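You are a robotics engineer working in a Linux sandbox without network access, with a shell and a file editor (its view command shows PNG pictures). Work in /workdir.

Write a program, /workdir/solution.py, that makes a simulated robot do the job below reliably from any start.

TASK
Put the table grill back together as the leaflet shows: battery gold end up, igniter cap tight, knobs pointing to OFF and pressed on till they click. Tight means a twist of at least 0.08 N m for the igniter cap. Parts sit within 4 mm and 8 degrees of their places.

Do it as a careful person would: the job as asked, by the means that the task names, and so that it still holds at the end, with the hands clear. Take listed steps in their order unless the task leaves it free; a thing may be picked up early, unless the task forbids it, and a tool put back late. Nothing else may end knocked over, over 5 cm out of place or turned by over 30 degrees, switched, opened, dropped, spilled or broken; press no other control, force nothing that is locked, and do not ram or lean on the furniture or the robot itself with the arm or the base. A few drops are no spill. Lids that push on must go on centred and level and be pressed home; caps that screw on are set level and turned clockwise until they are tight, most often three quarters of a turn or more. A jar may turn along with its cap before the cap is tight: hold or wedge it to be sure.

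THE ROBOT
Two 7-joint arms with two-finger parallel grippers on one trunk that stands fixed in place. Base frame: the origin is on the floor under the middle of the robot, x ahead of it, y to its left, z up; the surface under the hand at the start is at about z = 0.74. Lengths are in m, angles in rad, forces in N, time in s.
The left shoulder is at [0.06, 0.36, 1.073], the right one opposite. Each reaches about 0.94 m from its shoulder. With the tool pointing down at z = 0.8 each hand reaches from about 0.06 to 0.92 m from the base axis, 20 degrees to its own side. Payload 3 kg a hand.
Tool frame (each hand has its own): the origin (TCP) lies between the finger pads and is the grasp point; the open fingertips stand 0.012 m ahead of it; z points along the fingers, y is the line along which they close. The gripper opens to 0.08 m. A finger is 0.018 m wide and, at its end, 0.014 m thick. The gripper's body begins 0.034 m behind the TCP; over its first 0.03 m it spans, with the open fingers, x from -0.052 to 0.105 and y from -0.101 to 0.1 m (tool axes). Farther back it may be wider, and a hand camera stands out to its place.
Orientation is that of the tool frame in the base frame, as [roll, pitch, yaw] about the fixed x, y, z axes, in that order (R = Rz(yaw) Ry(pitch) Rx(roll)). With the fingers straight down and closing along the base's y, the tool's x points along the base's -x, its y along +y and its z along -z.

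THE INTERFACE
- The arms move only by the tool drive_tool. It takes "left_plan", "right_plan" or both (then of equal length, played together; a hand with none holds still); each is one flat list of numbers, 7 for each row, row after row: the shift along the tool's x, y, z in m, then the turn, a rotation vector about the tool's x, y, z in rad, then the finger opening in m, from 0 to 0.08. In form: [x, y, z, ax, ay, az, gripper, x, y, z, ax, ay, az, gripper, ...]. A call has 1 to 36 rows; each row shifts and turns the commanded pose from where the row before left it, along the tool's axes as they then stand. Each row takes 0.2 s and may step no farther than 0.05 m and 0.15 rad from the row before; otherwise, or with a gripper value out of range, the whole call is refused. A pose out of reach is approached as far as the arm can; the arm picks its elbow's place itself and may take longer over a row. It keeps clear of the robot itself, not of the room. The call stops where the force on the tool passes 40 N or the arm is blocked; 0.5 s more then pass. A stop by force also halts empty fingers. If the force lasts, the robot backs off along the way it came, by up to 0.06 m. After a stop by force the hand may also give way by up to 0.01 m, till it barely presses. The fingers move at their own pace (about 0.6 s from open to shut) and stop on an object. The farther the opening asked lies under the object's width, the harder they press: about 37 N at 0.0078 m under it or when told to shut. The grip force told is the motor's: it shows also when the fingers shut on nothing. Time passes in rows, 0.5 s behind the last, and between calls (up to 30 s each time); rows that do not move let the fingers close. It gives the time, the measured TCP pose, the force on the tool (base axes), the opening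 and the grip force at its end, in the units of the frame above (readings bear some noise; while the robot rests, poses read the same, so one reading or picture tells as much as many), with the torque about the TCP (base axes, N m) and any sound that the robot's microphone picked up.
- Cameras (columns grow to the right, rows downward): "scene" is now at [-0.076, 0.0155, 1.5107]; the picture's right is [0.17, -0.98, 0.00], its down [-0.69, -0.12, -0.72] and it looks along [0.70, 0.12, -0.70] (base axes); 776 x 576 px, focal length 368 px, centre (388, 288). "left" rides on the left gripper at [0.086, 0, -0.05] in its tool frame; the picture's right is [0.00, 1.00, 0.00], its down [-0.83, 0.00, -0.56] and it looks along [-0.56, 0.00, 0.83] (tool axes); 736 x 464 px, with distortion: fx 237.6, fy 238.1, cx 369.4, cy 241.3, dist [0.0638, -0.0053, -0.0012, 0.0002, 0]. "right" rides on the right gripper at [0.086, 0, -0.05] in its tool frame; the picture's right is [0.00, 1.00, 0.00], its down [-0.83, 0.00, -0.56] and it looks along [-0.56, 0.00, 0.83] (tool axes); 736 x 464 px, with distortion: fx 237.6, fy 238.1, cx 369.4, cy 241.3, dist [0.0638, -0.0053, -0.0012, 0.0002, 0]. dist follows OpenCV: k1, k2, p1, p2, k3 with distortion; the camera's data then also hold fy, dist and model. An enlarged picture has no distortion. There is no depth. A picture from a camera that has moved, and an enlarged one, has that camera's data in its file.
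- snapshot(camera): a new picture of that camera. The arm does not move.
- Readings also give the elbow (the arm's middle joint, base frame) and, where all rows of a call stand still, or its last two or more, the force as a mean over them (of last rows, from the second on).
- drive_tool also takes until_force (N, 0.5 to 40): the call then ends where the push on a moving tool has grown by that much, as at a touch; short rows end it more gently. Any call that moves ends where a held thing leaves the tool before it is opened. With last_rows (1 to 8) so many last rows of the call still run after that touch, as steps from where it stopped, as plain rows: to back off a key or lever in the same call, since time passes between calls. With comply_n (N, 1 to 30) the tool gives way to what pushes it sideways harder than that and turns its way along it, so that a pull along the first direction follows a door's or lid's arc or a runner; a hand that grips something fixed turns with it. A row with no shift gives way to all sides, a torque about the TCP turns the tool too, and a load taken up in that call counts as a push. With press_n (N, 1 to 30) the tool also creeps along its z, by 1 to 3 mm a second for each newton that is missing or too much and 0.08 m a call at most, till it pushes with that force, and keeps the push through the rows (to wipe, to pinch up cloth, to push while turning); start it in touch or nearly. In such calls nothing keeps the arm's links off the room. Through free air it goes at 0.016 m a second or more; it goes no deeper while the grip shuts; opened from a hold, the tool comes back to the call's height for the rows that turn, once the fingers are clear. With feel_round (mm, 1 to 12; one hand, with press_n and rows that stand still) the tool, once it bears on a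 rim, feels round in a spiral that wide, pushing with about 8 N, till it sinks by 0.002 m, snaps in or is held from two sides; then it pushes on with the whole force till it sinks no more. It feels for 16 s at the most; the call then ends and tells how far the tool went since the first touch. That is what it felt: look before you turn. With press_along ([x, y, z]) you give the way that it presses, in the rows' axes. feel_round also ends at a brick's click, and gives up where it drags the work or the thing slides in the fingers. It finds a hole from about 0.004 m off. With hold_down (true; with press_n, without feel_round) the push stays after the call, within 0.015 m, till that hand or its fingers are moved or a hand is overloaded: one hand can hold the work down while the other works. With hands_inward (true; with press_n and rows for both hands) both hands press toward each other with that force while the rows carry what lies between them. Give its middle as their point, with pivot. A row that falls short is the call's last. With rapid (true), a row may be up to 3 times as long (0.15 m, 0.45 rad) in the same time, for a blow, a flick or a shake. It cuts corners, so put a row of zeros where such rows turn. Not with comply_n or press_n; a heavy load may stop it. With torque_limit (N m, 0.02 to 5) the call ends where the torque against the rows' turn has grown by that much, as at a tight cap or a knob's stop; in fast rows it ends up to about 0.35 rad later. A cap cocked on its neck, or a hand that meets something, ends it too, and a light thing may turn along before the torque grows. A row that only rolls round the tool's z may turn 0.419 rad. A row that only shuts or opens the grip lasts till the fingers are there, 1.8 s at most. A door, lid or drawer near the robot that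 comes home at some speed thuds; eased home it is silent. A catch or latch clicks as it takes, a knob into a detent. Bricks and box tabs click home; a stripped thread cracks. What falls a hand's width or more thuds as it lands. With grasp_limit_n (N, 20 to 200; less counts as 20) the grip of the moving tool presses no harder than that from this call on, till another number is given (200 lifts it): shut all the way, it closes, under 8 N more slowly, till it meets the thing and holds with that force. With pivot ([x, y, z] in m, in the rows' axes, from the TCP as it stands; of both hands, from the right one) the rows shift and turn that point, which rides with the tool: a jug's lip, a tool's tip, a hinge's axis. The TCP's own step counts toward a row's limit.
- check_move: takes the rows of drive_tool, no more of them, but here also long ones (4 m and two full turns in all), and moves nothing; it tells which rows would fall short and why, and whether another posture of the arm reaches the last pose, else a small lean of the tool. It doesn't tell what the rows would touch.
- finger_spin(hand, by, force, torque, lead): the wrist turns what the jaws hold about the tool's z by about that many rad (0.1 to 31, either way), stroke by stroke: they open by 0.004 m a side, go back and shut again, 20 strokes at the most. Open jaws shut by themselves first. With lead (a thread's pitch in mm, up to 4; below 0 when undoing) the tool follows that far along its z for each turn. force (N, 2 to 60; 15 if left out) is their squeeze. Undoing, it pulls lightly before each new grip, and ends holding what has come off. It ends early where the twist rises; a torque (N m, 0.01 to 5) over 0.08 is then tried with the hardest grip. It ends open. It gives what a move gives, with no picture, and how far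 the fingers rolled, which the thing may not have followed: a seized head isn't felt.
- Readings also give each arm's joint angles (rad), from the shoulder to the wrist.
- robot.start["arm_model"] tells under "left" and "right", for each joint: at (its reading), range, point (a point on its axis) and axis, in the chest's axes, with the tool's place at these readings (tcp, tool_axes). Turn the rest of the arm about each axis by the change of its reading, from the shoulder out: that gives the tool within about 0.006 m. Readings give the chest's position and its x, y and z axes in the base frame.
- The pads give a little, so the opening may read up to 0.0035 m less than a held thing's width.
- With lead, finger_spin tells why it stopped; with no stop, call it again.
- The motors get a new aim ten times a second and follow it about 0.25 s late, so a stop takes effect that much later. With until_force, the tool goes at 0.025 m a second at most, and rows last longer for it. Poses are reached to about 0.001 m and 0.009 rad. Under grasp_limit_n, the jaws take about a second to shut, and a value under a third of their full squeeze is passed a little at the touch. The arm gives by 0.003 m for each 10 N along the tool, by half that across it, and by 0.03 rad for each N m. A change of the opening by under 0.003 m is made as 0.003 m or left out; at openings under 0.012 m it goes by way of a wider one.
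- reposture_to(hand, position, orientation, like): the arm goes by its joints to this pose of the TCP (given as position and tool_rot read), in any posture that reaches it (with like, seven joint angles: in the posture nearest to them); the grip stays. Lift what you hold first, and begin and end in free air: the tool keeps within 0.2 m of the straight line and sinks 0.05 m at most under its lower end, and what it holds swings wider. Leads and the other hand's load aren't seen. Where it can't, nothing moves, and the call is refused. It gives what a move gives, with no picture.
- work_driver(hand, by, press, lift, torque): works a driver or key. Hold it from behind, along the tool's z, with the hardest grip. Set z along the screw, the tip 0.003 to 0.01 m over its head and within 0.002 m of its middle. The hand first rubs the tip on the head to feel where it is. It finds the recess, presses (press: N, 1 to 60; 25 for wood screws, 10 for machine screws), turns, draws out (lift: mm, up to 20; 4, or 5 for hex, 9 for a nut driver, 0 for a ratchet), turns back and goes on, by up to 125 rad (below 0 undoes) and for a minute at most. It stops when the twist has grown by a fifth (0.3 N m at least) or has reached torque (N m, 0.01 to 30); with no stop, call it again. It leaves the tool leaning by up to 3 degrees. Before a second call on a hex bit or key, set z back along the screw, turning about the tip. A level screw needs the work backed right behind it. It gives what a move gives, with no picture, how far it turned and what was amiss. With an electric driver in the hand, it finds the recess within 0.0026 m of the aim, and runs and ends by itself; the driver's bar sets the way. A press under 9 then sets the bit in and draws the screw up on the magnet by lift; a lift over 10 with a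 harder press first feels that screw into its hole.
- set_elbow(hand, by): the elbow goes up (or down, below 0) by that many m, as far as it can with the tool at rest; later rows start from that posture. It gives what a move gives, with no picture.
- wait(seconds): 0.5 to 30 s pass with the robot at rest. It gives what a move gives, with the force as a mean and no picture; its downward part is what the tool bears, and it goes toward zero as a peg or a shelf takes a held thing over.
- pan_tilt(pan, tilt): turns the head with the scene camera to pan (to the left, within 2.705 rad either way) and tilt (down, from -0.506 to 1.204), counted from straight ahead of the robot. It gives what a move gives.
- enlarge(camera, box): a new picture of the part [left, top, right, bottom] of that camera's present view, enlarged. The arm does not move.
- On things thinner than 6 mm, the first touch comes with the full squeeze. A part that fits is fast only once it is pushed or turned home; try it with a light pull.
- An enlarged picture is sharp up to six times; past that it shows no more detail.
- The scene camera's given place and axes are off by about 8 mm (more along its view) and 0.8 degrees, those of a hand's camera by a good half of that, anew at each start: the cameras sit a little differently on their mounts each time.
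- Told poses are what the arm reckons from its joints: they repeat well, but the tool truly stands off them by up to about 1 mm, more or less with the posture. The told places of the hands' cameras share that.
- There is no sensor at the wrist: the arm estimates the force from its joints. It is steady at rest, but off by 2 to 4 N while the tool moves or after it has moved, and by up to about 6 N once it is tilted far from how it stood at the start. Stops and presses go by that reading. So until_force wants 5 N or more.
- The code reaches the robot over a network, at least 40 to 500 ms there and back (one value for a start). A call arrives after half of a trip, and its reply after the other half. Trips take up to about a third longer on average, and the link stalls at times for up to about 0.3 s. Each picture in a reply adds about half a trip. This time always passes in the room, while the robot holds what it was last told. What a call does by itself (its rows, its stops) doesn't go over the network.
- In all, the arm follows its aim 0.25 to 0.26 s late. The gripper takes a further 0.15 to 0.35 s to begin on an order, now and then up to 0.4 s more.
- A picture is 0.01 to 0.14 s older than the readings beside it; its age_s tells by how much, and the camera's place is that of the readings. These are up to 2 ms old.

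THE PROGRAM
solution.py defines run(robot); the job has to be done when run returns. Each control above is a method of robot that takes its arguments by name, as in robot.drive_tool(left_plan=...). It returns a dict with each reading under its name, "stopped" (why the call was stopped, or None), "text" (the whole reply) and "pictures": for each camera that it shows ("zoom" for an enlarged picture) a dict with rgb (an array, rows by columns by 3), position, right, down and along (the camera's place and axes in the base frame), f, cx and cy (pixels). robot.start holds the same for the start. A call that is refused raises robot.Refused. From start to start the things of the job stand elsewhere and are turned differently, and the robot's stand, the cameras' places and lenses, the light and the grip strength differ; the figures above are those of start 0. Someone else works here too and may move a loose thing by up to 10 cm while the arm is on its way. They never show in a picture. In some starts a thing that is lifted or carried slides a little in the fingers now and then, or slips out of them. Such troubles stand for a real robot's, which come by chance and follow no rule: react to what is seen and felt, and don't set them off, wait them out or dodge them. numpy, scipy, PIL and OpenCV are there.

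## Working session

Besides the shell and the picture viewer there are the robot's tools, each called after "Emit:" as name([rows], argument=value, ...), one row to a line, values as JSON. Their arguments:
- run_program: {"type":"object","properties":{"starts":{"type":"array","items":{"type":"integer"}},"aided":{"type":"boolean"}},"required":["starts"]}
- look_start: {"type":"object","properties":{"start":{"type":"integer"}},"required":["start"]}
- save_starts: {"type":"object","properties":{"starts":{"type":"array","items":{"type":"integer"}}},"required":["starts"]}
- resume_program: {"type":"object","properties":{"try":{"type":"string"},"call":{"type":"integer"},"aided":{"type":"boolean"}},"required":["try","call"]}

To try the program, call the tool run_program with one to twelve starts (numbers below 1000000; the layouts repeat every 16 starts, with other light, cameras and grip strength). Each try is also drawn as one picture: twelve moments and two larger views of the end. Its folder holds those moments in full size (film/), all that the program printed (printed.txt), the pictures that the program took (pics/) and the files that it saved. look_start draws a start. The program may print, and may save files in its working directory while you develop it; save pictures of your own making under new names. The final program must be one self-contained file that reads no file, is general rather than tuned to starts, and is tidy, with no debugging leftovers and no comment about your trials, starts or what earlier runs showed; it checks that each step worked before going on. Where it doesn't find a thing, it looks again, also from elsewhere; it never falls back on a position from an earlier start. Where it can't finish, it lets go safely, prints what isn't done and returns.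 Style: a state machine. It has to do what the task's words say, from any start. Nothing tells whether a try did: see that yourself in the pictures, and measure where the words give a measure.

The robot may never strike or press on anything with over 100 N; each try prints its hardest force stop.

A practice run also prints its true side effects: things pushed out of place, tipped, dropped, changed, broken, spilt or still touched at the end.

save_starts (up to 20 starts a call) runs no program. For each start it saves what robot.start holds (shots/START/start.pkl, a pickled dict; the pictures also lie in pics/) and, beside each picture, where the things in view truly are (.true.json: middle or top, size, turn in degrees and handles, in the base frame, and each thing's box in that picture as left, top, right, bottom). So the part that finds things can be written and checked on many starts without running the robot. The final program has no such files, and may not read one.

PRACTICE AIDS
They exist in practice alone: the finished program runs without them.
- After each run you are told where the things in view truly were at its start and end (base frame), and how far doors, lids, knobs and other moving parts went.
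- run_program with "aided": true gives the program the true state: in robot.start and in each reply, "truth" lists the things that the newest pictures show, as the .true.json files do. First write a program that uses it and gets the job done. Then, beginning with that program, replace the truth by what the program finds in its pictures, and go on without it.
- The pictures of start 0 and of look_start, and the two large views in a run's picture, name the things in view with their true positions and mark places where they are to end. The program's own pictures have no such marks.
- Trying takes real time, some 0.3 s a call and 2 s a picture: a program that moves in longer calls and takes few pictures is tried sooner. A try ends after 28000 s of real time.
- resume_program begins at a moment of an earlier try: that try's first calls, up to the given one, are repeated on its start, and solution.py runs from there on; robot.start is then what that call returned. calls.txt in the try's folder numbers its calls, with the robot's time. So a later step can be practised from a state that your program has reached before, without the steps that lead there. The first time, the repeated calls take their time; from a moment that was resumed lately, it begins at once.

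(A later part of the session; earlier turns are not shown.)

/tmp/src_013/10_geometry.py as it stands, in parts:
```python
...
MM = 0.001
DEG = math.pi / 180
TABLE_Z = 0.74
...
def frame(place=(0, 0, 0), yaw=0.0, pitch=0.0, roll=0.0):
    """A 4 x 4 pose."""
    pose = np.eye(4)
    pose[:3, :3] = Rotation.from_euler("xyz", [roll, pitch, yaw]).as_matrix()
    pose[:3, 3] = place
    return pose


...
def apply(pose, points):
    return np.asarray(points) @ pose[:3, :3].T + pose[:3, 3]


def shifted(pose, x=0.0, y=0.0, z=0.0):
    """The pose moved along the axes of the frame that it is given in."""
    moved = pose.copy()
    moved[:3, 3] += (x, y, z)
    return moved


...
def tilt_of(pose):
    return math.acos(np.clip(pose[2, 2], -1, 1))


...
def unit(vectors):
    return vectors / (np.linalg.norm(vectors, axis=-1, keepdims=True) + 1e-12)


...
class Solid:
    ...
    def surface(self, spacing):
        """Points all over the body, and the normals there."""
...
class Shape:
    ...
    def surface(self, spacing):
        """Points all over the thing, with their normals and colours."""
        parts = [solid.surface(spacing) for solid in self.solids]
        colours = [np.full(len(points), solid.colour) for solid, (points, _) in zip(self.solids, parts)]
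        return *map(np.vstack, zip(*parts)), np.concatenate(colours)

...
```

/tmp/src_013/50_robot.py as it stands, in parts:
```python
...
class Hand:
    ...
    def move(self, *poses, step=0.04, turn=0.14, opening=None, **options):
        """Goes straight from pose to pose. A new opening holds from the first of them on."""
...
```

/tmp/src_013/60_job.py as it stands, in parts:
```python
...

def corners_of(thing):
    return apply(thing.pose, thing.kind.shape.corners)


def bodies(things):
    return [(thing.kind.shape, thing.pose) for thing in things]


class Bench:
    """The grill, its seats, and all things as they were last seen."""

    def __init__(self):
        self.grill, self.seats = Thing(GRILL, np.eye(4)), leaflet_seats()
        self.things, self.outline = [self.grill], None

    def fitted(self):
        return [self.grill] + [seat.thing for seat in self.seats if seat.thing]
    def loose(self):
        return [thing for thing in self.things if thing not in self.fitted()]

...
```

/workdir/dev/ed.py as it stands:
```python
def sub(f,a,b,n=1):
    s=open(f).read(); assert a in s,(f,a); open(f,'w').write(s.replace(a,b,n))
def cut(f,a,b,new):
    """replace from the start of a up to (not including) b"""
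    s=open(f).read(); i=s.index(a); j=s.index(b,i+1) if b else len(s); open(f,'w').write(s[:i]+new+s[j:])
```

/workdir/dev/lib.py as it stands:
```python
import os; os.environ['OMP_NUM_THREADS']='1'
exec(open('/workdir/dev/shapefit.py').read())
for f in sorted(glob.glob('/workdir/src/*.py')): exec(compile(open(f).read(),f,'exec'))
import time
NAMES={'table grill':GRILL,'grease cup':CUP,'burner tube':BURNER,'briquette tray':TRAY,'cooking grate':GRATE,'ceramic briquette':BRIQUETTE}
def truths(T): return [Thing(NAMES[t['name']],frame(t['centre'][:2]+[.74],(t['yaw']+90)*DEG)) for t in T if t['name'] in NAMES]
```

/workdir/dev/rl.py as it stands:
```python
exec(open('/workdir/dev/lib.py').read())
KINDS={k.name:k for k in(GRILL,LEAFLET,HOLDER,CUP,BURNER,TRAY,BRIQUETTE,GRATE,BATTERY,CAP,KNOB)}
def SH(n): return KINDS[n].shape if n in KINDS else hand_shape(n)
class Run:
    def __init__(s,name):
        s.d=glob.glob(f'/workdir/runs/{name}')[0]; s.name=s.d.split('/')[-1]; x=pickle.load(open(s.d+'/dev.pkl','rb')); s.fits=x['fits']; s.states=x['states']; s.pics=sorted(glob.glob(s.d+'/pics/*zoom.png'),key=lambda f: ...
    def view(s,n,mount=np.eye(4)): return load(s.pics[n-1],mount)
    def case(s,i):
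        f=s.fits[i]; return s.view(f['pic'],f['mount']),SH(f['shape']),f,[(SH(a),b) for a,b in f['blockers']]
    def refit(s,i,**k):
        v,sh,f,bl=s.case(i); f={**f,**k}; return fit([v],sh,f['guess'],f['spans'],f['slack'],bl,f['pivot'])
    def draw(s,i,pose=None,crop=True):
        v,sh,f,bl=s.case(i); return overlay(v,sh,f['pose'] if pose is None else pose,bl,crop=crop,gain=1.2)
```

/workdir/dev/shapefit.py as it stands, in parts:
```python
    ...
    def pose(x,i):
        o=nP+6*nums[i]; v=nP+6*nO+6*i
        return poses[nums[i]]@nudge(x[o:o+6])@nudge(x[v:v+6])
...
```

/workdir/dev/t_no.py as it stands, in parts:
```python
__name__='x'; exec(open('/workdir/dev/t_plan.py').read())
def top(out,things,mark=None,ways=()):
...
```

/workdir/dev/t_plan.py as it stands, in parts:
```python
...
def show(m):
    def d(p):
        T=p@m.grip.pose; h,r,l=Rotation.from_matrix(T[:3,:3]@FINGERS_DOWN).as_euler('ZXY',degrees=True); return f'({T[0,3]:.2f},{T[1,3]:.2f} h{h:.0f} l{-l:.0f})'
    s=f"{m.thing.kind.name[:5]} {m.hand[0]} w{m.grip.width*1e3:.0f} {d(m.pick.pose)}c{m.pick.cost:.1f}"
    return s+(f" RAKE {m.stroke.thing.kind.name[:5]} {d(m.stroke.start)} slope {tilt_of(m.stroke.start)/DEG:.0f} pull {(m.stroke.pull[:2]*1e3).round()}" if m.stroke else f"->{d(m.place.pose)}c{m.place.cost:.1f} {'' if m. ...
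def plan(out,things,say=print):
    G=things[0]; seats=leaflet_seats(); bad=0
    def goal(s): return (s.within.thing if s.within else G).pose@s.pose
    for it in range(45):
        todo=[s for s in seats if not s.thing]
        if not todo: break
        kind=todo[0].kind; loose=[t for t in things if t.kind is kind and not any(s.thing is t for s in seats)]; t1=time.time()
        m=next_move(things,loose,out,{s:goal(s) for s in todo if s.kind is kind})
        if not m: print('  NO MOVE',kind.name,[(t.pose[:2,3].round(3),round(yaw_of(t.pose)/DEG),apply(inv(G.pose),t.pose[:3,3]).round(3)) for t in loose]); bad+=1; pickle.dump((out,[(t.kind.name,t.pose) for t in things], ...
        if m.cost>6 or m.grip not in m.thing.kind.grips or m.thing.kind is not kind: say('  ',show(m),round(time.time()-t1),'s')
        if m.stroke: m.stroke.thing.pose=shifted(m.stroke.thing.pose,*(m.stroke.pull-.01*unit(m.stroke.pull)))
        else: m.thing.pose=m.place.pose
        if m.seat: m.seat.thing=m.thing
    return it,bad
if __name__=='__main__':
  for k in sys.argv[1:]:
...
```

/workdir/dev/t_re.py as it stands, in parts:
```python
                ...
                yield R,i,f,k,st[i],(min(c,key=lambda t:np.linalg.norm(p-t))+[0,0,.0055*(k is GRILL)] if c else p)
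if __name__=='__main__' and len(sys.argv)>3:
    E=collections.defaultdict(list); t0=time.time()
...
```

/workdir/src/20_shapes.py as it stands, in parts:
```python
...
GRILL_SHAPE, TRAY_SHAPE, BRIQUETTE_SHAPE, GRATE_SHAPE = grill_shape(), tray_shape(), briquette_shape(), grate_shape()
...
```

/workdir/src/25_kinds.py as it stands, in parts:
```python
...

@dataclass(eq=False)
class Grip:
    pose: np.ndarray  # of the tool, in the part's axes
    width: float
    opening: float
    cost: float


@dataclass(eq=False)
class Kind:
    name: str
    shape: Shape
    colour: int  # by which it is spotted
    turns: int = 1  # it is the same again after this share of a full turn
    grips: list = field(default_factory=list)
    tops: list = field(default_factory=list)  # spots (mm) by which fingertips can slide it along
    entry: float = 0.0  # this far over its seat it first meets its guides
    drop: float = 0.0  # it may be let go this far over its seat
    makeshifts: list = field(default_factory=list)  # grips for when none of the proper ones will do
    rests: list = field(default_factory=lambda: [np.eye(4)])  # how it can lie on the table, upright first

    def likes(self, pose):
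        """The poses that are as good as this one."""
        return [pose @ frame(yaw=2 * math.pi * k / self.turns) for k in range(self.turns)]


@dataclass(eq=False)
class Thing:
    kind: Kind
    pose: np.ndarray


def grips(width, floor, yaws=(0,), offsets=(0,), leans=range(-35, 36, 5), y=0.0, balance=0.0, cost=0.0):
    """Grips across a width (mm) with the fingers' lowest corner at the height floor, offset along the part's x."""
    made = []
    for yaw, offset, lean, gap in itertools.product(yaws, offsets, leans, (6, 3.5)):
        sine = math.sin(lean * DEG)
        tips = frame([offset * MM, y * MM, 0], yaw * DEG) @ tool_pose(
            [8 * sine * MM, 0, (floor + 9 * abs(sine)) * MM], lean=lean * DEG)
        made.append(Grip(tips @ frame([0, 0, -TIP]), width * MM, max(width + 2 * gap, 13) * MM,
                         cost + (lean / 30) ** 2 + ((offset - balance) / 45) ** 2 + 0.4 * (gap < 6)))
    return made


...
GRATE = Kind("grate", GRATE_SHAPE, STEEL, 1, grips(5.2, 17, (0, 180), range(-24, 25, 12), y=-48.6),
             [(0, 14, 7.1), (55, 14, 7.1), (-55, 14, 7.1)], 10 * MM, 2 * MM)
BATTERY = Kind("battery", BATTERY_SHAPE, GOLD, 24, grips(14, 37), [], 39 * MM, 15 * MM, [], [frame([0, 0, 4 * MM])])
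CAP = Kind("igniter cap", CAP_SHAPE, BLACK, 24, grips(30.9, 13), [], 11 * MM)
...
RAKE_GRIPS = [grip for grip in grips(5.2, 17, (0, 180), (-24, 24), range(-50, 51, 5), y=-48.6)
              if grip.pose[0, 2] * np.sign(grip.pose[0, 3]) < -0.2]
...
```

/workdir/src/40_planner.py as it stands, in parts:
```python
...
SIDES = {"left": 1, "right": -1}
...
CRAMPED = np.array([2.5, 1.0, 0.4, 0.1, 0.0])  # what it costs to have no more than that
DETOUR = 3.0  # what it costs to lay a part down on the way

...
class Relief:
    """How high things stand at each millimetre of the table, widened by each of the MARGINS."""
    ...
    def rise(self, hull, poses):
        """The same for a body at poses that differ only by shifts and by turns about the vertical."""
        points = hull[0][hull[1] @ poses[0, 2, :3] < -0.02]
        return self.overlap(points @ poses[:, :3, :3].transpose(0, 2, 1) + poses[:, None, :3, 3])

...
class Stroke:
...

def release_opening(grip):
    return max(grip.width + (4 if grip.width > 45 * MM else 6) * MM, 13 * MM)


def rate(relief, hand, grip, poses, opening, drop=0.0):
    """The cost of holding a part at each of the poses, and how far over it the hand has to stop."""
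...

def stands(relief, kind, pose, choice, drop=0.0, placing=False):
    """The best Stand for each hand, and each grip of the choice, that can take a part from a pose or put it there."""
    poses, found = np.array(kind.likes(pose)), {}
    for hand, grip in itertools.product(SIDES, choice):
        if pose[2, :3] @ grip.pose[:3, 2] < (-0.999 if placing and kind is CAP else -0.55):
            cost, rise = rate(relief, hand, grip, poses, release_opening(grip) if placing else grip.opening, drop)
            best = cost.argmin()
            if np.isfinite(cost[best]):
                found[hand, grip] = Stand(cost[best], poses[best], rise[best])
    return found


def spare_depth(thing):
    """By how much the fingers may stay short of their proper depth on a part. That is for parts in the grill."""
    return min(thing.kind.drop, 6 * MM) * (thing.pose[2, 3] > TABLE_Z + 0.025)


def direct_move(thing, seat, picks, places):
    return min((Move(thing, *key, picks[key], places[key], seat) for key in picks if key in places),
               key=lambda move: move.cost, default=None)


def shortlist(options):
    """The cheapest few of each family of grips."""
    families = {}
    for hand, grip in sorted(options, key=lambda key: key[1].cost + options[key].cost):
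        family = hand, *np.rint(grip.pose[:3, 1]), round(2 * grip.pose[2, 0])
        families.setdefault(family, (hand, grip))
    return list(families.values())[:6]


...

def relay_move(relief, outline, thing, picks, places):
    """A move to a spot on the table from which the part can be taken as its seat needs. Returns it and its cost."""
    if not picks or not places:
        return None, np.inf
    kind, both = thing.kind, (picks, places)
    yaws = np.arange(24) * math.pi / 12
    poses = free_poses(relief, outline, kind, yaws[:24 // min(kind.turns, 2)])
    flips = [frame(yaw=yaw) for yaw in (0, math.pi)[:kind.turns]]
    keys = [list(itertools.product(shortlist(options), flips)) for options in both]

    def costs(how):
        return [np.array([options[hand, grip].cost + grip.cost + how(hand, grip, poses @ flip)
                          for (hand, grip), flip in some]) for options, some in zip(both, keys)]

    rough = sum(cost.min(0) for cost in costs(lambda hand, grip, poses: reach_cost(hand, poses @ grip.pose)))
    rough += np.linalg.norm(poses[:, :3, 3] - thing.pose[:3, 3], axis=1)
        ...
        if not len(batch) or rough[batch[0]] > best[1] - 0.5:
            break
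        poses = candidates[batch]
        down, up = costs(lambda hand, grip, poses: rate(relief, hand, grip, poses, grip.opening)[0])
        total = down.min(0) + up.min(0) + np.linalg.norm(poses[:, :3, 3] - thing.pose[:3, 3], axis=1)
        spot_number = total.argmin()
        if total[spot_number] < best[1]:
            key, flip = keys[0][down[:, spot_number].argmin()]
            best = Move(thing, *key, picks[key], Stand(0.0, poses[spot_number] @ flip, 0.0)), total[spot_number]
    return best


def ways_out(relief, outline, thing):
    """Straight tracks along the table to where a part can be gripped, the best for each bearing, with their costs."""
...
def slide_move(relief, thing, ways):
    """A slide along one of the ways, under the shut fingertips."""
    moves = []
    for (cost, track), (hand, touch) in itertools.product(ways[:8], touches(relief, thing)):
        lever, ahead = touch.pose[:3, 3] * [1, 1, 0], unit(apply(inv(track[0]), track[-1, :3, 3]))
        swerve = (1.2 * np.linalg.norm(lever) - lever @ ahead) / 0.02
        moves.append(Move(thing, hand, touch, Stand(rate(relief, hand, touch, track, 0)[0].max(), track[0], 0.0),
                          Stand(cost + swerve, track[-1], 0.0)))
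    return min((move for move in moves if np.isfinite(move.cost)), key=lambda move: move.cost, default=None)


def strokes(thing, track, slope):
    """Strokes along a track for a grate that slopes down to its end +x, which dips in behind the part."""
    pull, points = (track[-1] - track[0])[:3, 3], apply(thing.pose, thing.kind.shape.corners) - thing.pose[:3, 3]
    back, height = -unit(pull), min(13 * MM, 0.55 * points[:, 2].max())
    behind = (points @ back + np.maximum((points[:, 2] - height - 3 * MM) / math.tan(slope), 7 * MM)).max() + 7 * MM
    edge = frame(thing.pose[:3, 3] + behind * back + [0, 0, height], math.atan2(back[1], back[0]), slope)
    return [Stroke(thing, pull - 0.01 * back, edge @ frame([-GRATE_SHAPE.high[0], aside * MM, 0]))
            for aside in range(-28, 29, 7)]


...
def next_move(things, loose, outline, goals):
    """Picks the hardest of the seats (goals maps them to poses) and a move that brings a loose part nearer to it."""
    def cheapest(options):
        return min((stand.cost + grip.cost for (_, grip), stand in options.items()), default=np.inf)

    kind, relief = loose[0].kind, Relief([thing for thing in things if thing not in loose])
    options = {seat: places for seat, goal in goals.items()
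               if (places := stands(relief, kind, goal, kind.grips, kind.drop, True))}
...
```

View /workdir/pics/t.png

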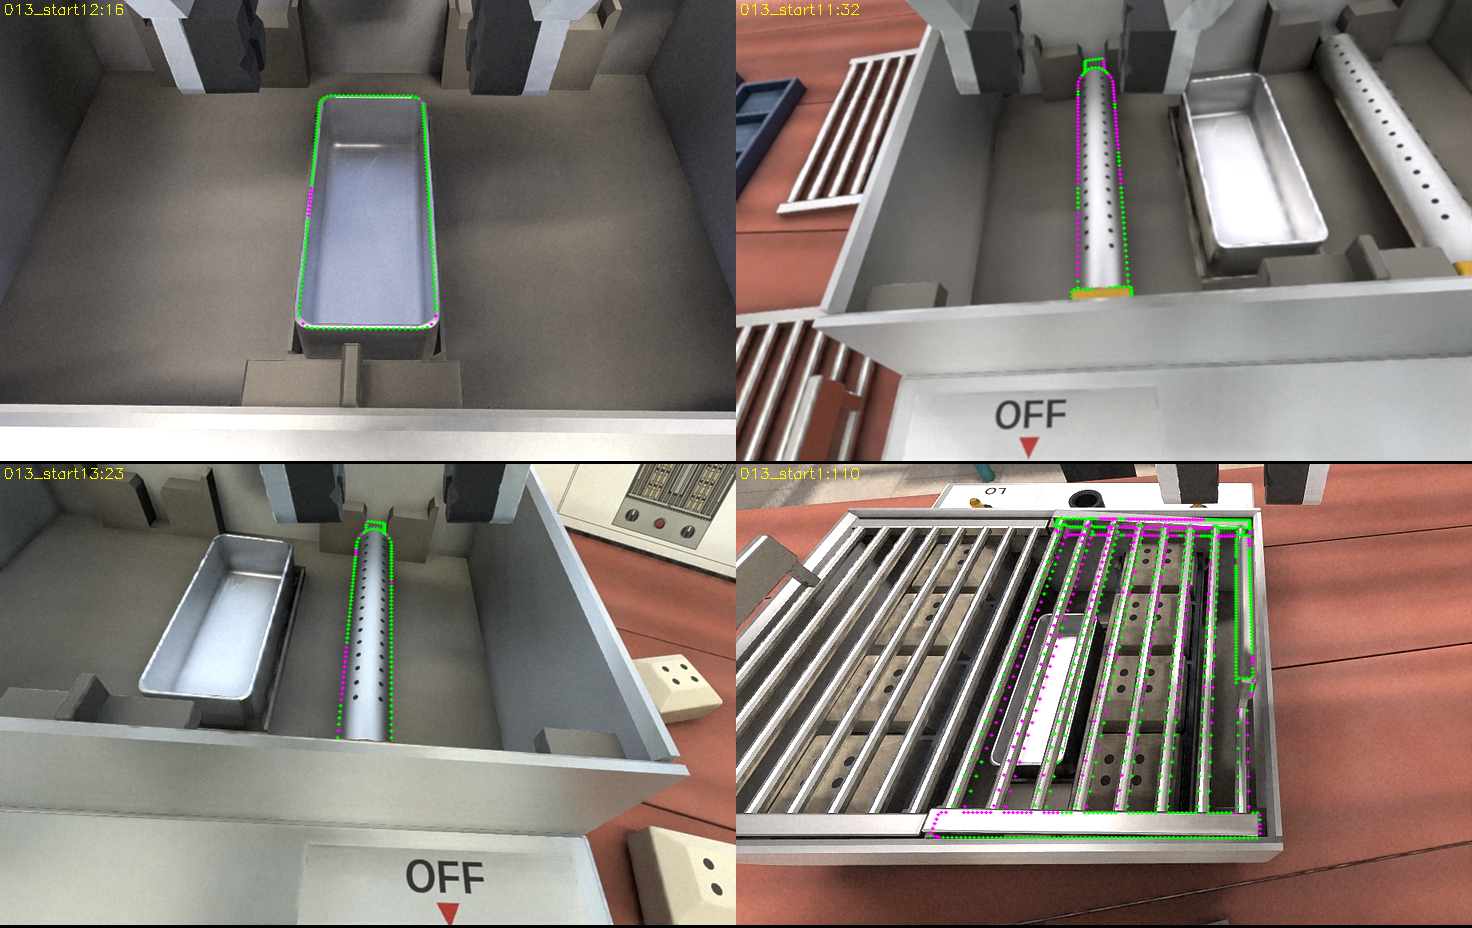

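```bash
cd /workdir && sed -i "s/^if __name__=='__main__':/if sys.argv[0].endswith('t_plan.py'):/" dev/t_plan.py && sed -i "s/__name__='x'; //" dev/t_no.py && sed -i "s/^if __name__=='__main__' and len(sys.argv)>3:/if sys.argv[0].endswith('t_re.py'):/" dev/t_re.py && rm pics/t.png && python3 dev/t_no.py 2 9 10 13 2>&1 | tail -14
```

```text
2 ways 10
  picks [] 0
  picks [('l', 25, 'top'), ('l', 25, 'under'), ('l', 30, 'top'), ('l', 30, 'under')] 16
9 ways 8
  picks [] 0
  picks [] 0
10 ways 8
  picks [('l', 25, 'top'), ('l', 25, 'under')] 10
  picks [] 0
13 ways 0
  picks [] 0
  picks [] 0
```

View /workdir/pics/t.png

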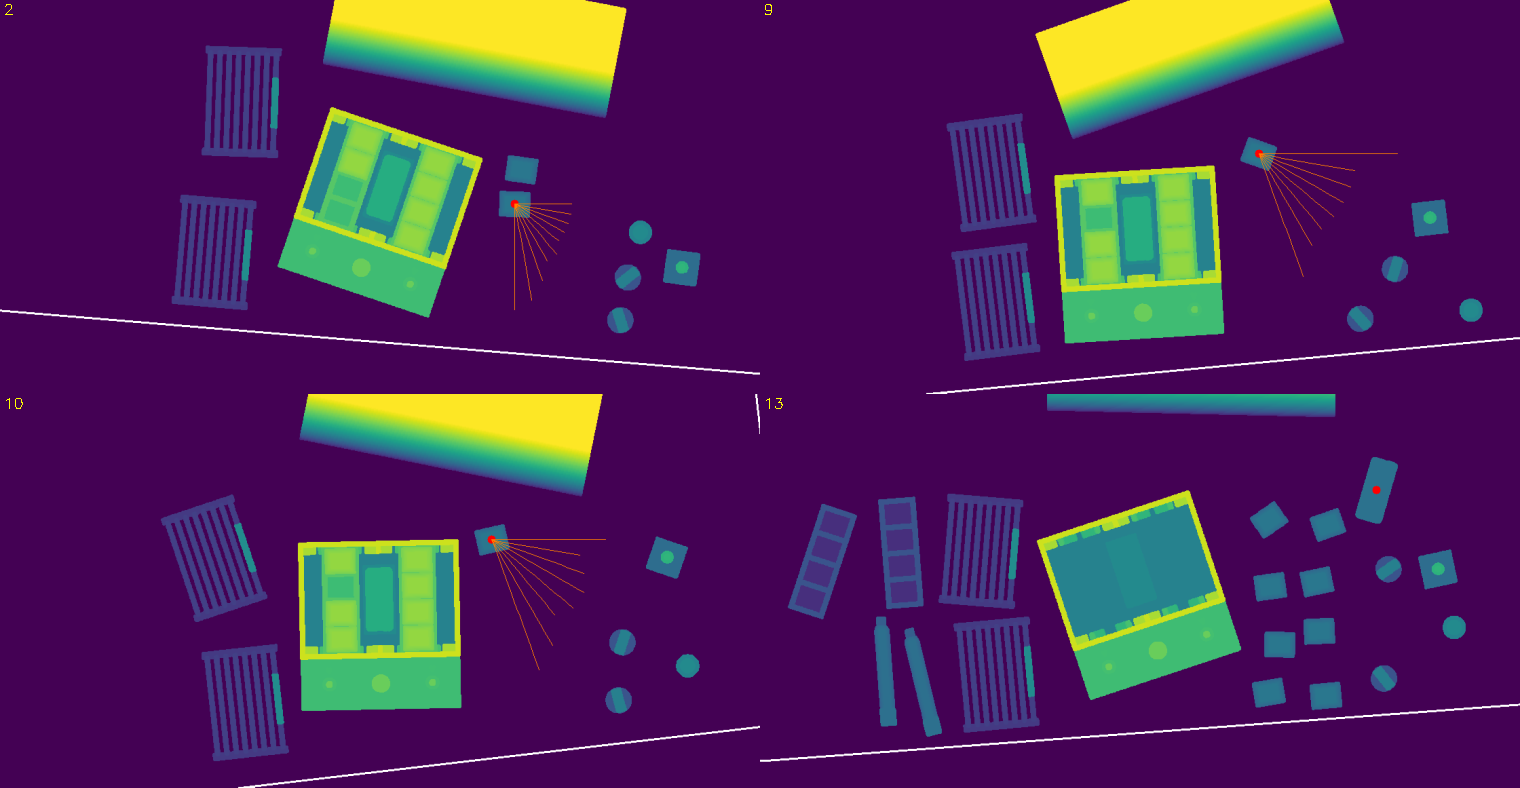

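```bash
cd /workdir && python3 - <<'E'
exec(open('dev/ed.py').read())
f='src/40_planner.py'
cut(f,'@dataclass\nclass Stand','def release_opening','''@dataclass
class Stand:
    """A way for a hand to hold a part that lies at a pose, raised as far as the hand needs."""
    cost: float
    pose: np.ndarray
    rise: float = 0.0
    seat: Seat = None  # if the part is fitted there
    raked: Thing = None  # if the part is a grate that draws this thing along from there,
    pull: np.ndarray = None  # by so much


@dataclass
class Move:
    thing: Thing
    hand: str
    grip: Grip
    pick: Stand
    place: Stand

    @property
    def cost(self):
        return self.grip.cost + self.pick.cost + self.place.cost


def without(things, *left_out):
    return [thing for thing in things if thing not in left_out]


def on_table(thing):
    return corners_of(thing)[:, 2].min() < TABLE_Z + 0.015


''')
sub(f,'def stands(relief, kind, pose, choice, drop=0.0, placing=False):\n    """The best Stand for each hand, and each grip of the choice, that can take a part from a pose or put it there."""',
 'def stands(relief, kind, pose, choice, drop=0.0, seat=None):\n    """The best Stand for each hand and grip (of a choice) that can take a part from a pose, or put it in a seat there."""')
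sub(f,'if placing and kind is CAP','if seat and kind is CAP'); sub(f,'release_opening(grip) if placing else','release_opening(grip) if seat else')
sub(f,'Stand(cost[best], poses[best], rise[best])','Stand(cost[best], poses[best], rise[best], seat)')
sub(f,'* (thing.pose[2, 3] > TABLE_Z + 0.025)','* (not on_table(thing))')
cut(f,'def direct_move','def shortlist','''def cheapest(options):
    return min((stand.cost + grip.cost for (_, grip), stand in options.items()), default=np.inf)


''')
sub(f,'''def relay_move(relief, outline, thing, picks, places):
    """A move to a spot on the table from which the part can be taken as its seat needs. Returns it and its cost."""''',
'''def relay_move(relief, outline, thing, picks, places, shunned=()):
    """A move to a spot on the table from which the part can be taken as the places need. Returns it and its cost."""''')
sub(f,'''    flips = [frame(yaw=yaw)''','''    for other in shunned:
        poses = poses[np.linalg.norm(poses[:, :3, 3] - other.pose[:3, 3], axis=1) > 1.2 * ELBOW_ROOM]
    flips = [frame(yaw=yaw)''')
sub(f,'Stand(0.0, poses[spot_number] @ flip, 0.0)','Stand(0.0, poses[spot_number] @ flip)')
sub(f,'DETOUR = 3.0','ELBOW_ROOM = 0.2  # what lies this near to a part may be in its way\nDETOUR = 3.0')
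sub(f,'''[0].max(), track[0], 0.0),
                          Stand(cost + swerve, track[-1], 0.0)))''','''[0].max(), track[0]),
                          Stand(cost + swerve, track[-1])))''')
cut(f,'def strokes(',None,'''def strokes(thing, cost, track, slope):
    """Strokes along a track for a grate that slopes down to its end +x, which dips in behind the part."""
    pull, points = (track[-1] - track[0])[:3, 3], corners_of(thing) - [*thing.pose[:2, 3], TABLE_Z]
    back, height = -unit(pull), min(13 * MM, 0.55 * points[:, 2].max())
    behind = (points @ back + np.maximum((points[:, 2] - height - 3 * MM) / math.tan(slope), 7 * MM)).max() + 7 * MM
    edge = frame([*thing.pose[:2, 3] + behind * back[:2], TABLE_Z + height], math.atan2(back[1], back[0]), slope)
    return [Stand(cost + abs(aside) / 70, edge @ frame([-GRATE_SHAPE.high[0], aside * MM, 0]),
                  raked=thing, pull=pull - 0.01 * back) for aside in range(-28, 29, 7)]


def rake_stands(relief, thing, ways):
    """The best stroke for each hand and grip with which a grate can draw a part along one of the ways."""
    found, shares = {}, np.linspace(0, 1, 6)
    for slope in (20 * DEG, 27 * DEG, 34 * DEG):
        plans = [stroke for cost, track in ways for stroke in strokes(thing, cost, track, slope)]
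        poses = np.array([[shifted(plan.pose, *share * plan.pull) for share in shares] for plan in plans])
        room = np.array([np.where(relief.rise(GRATE_SHAPE.surface(6 * MM), path).max(0) < 0, CRAMPED, np.inf).min()
                         + plan.cost for plan, path in zip(plans, poses)])
        clear = np.flatnonzero(np.isfinite(room))
        for hand, grip in itertools.product(SIDES, RAKE_GRIPS if len(clear) else ()):
            flip = frame(yaw=math.pi * (grip.pose[0, 2] < 0))
            costs = rate(relief, hand, grip, poses[clear].reshape(-1, 4, 4) @ flip, grip.width)[0]
            costs = room[clear] + costs.reshape(len(clear), -1).max(1)
            if costs.min() < (found[hand, grip].cost if (hand, grip) in found else np.inf):
                plan = plans[clear[costs.argmin()]]
                found[hand, grip] = replace(plan, cost=costs.min(), pose=plan.pose @ flip)
    return found


def bring(things, loose, outline, places):
    """A move that takes one of some loose parts, all alike, to its place, or else makes that possible."""
    if not loose or not places:
        return None
    kind, reliefs = loose[0].kind, {thing: Relief(without(things, thing)) for thing in loose}
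    choice = list(dict.fromkeys(kind.grips + [grip for _, grip in places]))
    picks = {thing: stands(reliefs[thing], kind, thing.pose, choice, spare_depth(thing)) for thing in loose}
    direct = min((Move(thing, *key, pick, places[key]) for thing in loose for key, pick in picks[thing].items()
                  if key in places), key=lambda move: move.cost, default=None)
    if direct and direct.cost < cheapest(places) + DETOUR:
        return direct
    for thing in sorted(loose, key=lambda thing: cheapest(picks[thing])):
        holds = picks[thing] or stands(reliefs[thing], kind, thing.pose, kind.makeshifts, spare_depth(thing))
        relay, cost = relay_move(reliefs[thing], outline, thing, holds, places)
        if direct and direct.cost < cost + DETOUR / 2:
            return direct
        if relay:
            return relay
    for thing in sorted(filter(on_table, loose), key=lambda thing: thing.pose[0, 3]):
        ways = ways_out(reliefs[thing], outline, thing)
        rakes = [other for other in things if other.kind is GRATE and kind is not GRATE and on_table(other)]
        if move := ways and (slide_move(reliefs[thing], thing, ways)
                             or bring(things, rakes, outline, rake_stands(reliefs[thing], thing, ways))):
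            return move
    return None


def make_room(things, loose, outline):
    """A move that takes the nearest other part away from loose ones that cannot be got at."""
    def nearness(other):
        return min(np.linalg.norm((other.pose - thing.pose)[:3, 3]) for thing in loose)

    for other in sorted(without(things, *loose), key=nearness):
        if nearness(other) < ELBOW_ROOM and on_table(other) and other.kind is not BATTERY:
            relief = Relief(without(things, other))
            picks = stands(relief, other.kind, other.pose, other.kind.grips)
            if move := relay_move(relief, outline, other, picks, picks, loose)[0]:
                return move
    return None


def next_move(things, loose, outline, goals):
    """Picks the hardest of the seats (goals maps them to poses) and a move that brings a loose part nearer to it."""
    kind, relief = loose[0].kind, Relief(without(things, *loose))
    options = [stands(relief, kind, goal, kind.grips, kind.drop, seat) for seat, goal in goals.items()]
    places = max(filter(None, options), key=cheapest, default=None)
    return places and (bring(things, loose, outline, places) or make_room(things, loose, outline))
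''')
sub('src/25_kinds.py','def grips(','''def corners_of(thing):
    return apply(thing.pose, thing.kind.shape.corners)


def bodies(things):
    return [(thing.kind.shape, thing.pose) for thing in things]


def grips(''')
cut('src/60_job.py','def corners_of','class Bench','')
sub('dev/t_plan.py','''RAKE {m.stroke.thing.kind.name[:5]} {d(m.stroke.start)} slope {tilt_of(m.stroke.start)/DEG:.0f} pull {(m.stroke.pull[:2]*1e3).round()}" if m.stroke''','''RAKE {m.place.raked.kind.name[:5]} {d(m.place.pose)}c{m.place.cost:.1f} slope {tilt_of(m.place.pose)/DEG:.0f} pull {(m.place.pull[:2]*1e3).round()}" if m.place.raked''')
sub('dev/t_plan.py','''if m.stroke: m.stroke.thing.pose=shifted(m.stroke.thing.pose,*(m.stroke.pull-.01*unit(m.stroke.pull)))''','''if m.place.raked: m.place.raked.pose=shifted(m.place.raked.pose,*(m.place.pull-.01*unit(m.place.pull)))''')
sub('dev/t_plan.py','m.seat','m.place.seat',9)
E
python3 dev/t_plan.py 2 13 > /tmp/a.txt 2>&1 & python3 dev/t_plan.py 9 10 >/tmp/b.txt 2>&1; wait; tail -n 30 /tmp/a.txt /tmp/b.txt
```

```text
==> /tmp/a.txt <==
   grate r w5 (0.60,0.26 h-0 l25)c0.6 RAKE greas (0.79,-0.29 h70 l-9)c0.3 slope 34 pull [ -8. -21.] 28 s
   grate r w5 (0.60,0.26 h-0 l25)c0.6 RAKE greas (0.79,-0.30 h70 l-9)c0.3 slope 34 pull [ -8. -21.] 20 s
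   grate r w5 (0.60,0.26 h-0 l25)c0.6 RAKE greas (0.78,-0.31 h60 l-9)c0.4 slope 34 pull [-11. -19.] 16 s
   grate r w5 (0.60,0.26 h-0 l25)c0.6 RAKE greas (0.75,-0.32 h40 l5)c0.7 slope 20 pull [-17. -14.] 12 s
   grate r w5 (0.60,0.26 h-0 l25)c0.6 RAKE greas (0.75,-0.32 h50 l-9)c0.7 slope 34 pull [-14. -17.] 9 s
   grate r w5 (0.60,0.26 h-0 l25)c0.6 RAKE greas (0.75,-0.34 h60 l-9)c0.6 slope 34 pull [-11. -19.] 6 s
   ignit r w31 (0.74,-0.35 h75 l-0)c0.4->(0.63,0.01 h15 l-0)c0.0 RELAY 2 s
   grate r w5 (0.60,0.26 h-0 l25)c0.6 RAKE greas (0.75,-0.35 h60 l-9)c0.5 slope 34 pull [-11. -19.] 7 s
   grate r w5 (0.60,0.26 h180 l-25)c0.6 RAKE greas (0.69,-0.27 h70 l9)c1.0 slope 34 pull [ 8. 21.] 4 s
   grate r w5 (0.60,0.26 h180 l-25)c0.6 RAKE greas (0.71,-0.26 h60 l2)c0.6 slope 27 pull [17. 29.] 5 s
   grate r w5 (0.60,0.26 h-0 l25)c0.6 RAKE greas (0.75,-0.33 h50 l-9)c0.3 slope 34 pull [-14. -17.] 9 s
   grate r w5 (0.60,0.26 h180 l-25)c0.6 RAKE greas (0.68,-0.26 h90 l2)c0.4 slope 27 pull [ 0. 22.] 6 s
   grate r w5 (0.60,0.26 h180 l-25)c0.6 RAKE greas (0.72,-0.24 h60 l-5)c0.7 slope 20 pull [11. 19.] 4 s
   grate r w5 (0.60,0.26 h-0 l25)c0.6 RAKE greas (0.75,-0.31 h50 l-9)c0.3 slope 34 pull [-14. -17.] 8 s
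   grate r w5 (0.60,0.26 h-0 l25)c0.6 RAKE greas (0.80,-0.30 h90 l-9)c0.7 slope 34 pull [  0. -22.] 3 s
   grate r w5 (0.60,0.26 h180 l-25)c0.6 RAKE greas (0.68,-0.26 h90 l2)c0.4 slope 27 pull [ 0. 22.] 6 s
   grate r w5 (0.60,0.26 h-0 l25)c0.6 RAKE greas (0.80,-0.30 h90 l-9)c0.7 slope 34 pull [  0. -22.] 3 s
   grate r w5 (0.60,0.26 h180 l-25)c0.6 RAKE greas (0.68,-0.26 h90 l2)c0.4 slope 27 pull [ 0. 22.] 5 s
   grate r w5 (0.60,0.26 h-0 l25)c0.6 RAKE greas (0.80,-0.30 h90 l-9)c0.7 slope 34 pull [  0. -22.] 3 s
   grate r w5 (0.60,0.26 h180 l-25)c0.6 RAKE greas (0.68,-0.26 h90 l2)c0.4 slope 27 pull [ 0. 22.] 5 s
   grate r w5 (0.60,0.26 h-0 l25)c0.6 RAKE greas (0.80,-0.30 h90 l-9)c0.7 slope 34 pull [  0. -22.] 3 s
   grate r w5 (0.60,0.26 h180 l-25)c0.6 RAKE greas (0.68,-0.26 h90 l2)c0.4 slope 27 pull [ 0. 22.] 5 s
   grate r w5 (0.60,0.26 h-0 l25)c0.6 RAKE greas (0.80,-0.30 h90 l-9)c0.7 slope 34 pull [  0. -22.] 3 s
   grate r w5 (0.60,0.26 h180 l-25)c0.6 RAKE greas (0.68,-0.26 h90 l2)c0.4 slope 27 pull [ 0. 22.] 5 s
   grate r w5 (0.60,0.26 h-0 l25)c0.6 RAKE greas (0.80,-0.30 h90 l-9)c0.7 slope 34 pull [  0. -22.] 3 s
   grate r w5 (0.60,0.26 h180 l-25)c0.6 RAKE greas (0.68,-0.26 h90 l2)c0.4 slope 27 pull [ 0. 22.] 6 s
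   grate r w5 (0.60,0.26 h-0 l25)c0.6 RAKE greas (0.80,-0.30 h90 l-9)c0.7 slope 34 pull [  0. -22.] 3 s
   grate r w5 (0.60,0.26 h180 l-25)c0.6 RAKE greas (0.68,-0.26 h90 l2)c0.4 slope 27 pull [ 0. 22.] 6 s
   grate r w5 (0.60,0.26 h-0 l25)c0.6 RAKE greas (0.80,-0.30 h90 l-9)c0.7 slope 34 pull [  0. -22.] 3 s
  moves,bad (44, 0) time 404

==> /tmp/b.txt <==
== start 9
   grate l w5 (0.86,0.37 h8 l5)c0.9->(0.78,0.44 h-75 l5)c0.0 RELAY 9 s
   grate l w5 (0.78,0.44 h-75 l-25)c0.0 RAKE briqu (0.79,0.05 h-150 l-5)c1.4 slope 20 pull [-144.  -83.] 10 s
   grate l w0 (0.63,0.43 h-53 l-0)c0.0->(0.62,0.52 h-53 l-0)c0.5 RELAY 5 s
  moves,bad (26, 0) time 48
== start 10
   grate l w5 (0.88,0.39 h19 l10)c1.8->(0.71,0.47 h-45 l10)c0.0 RELAY 5 s
   grate l w5 (0.71,0.47 h-45 l-35)c0.0 RAKE briqu (0.81,0.03 h-150 l-15)c2.1 slope 20 pull [-165.  -95.] 5 s
  moves,bad (24, 0) time 32
```

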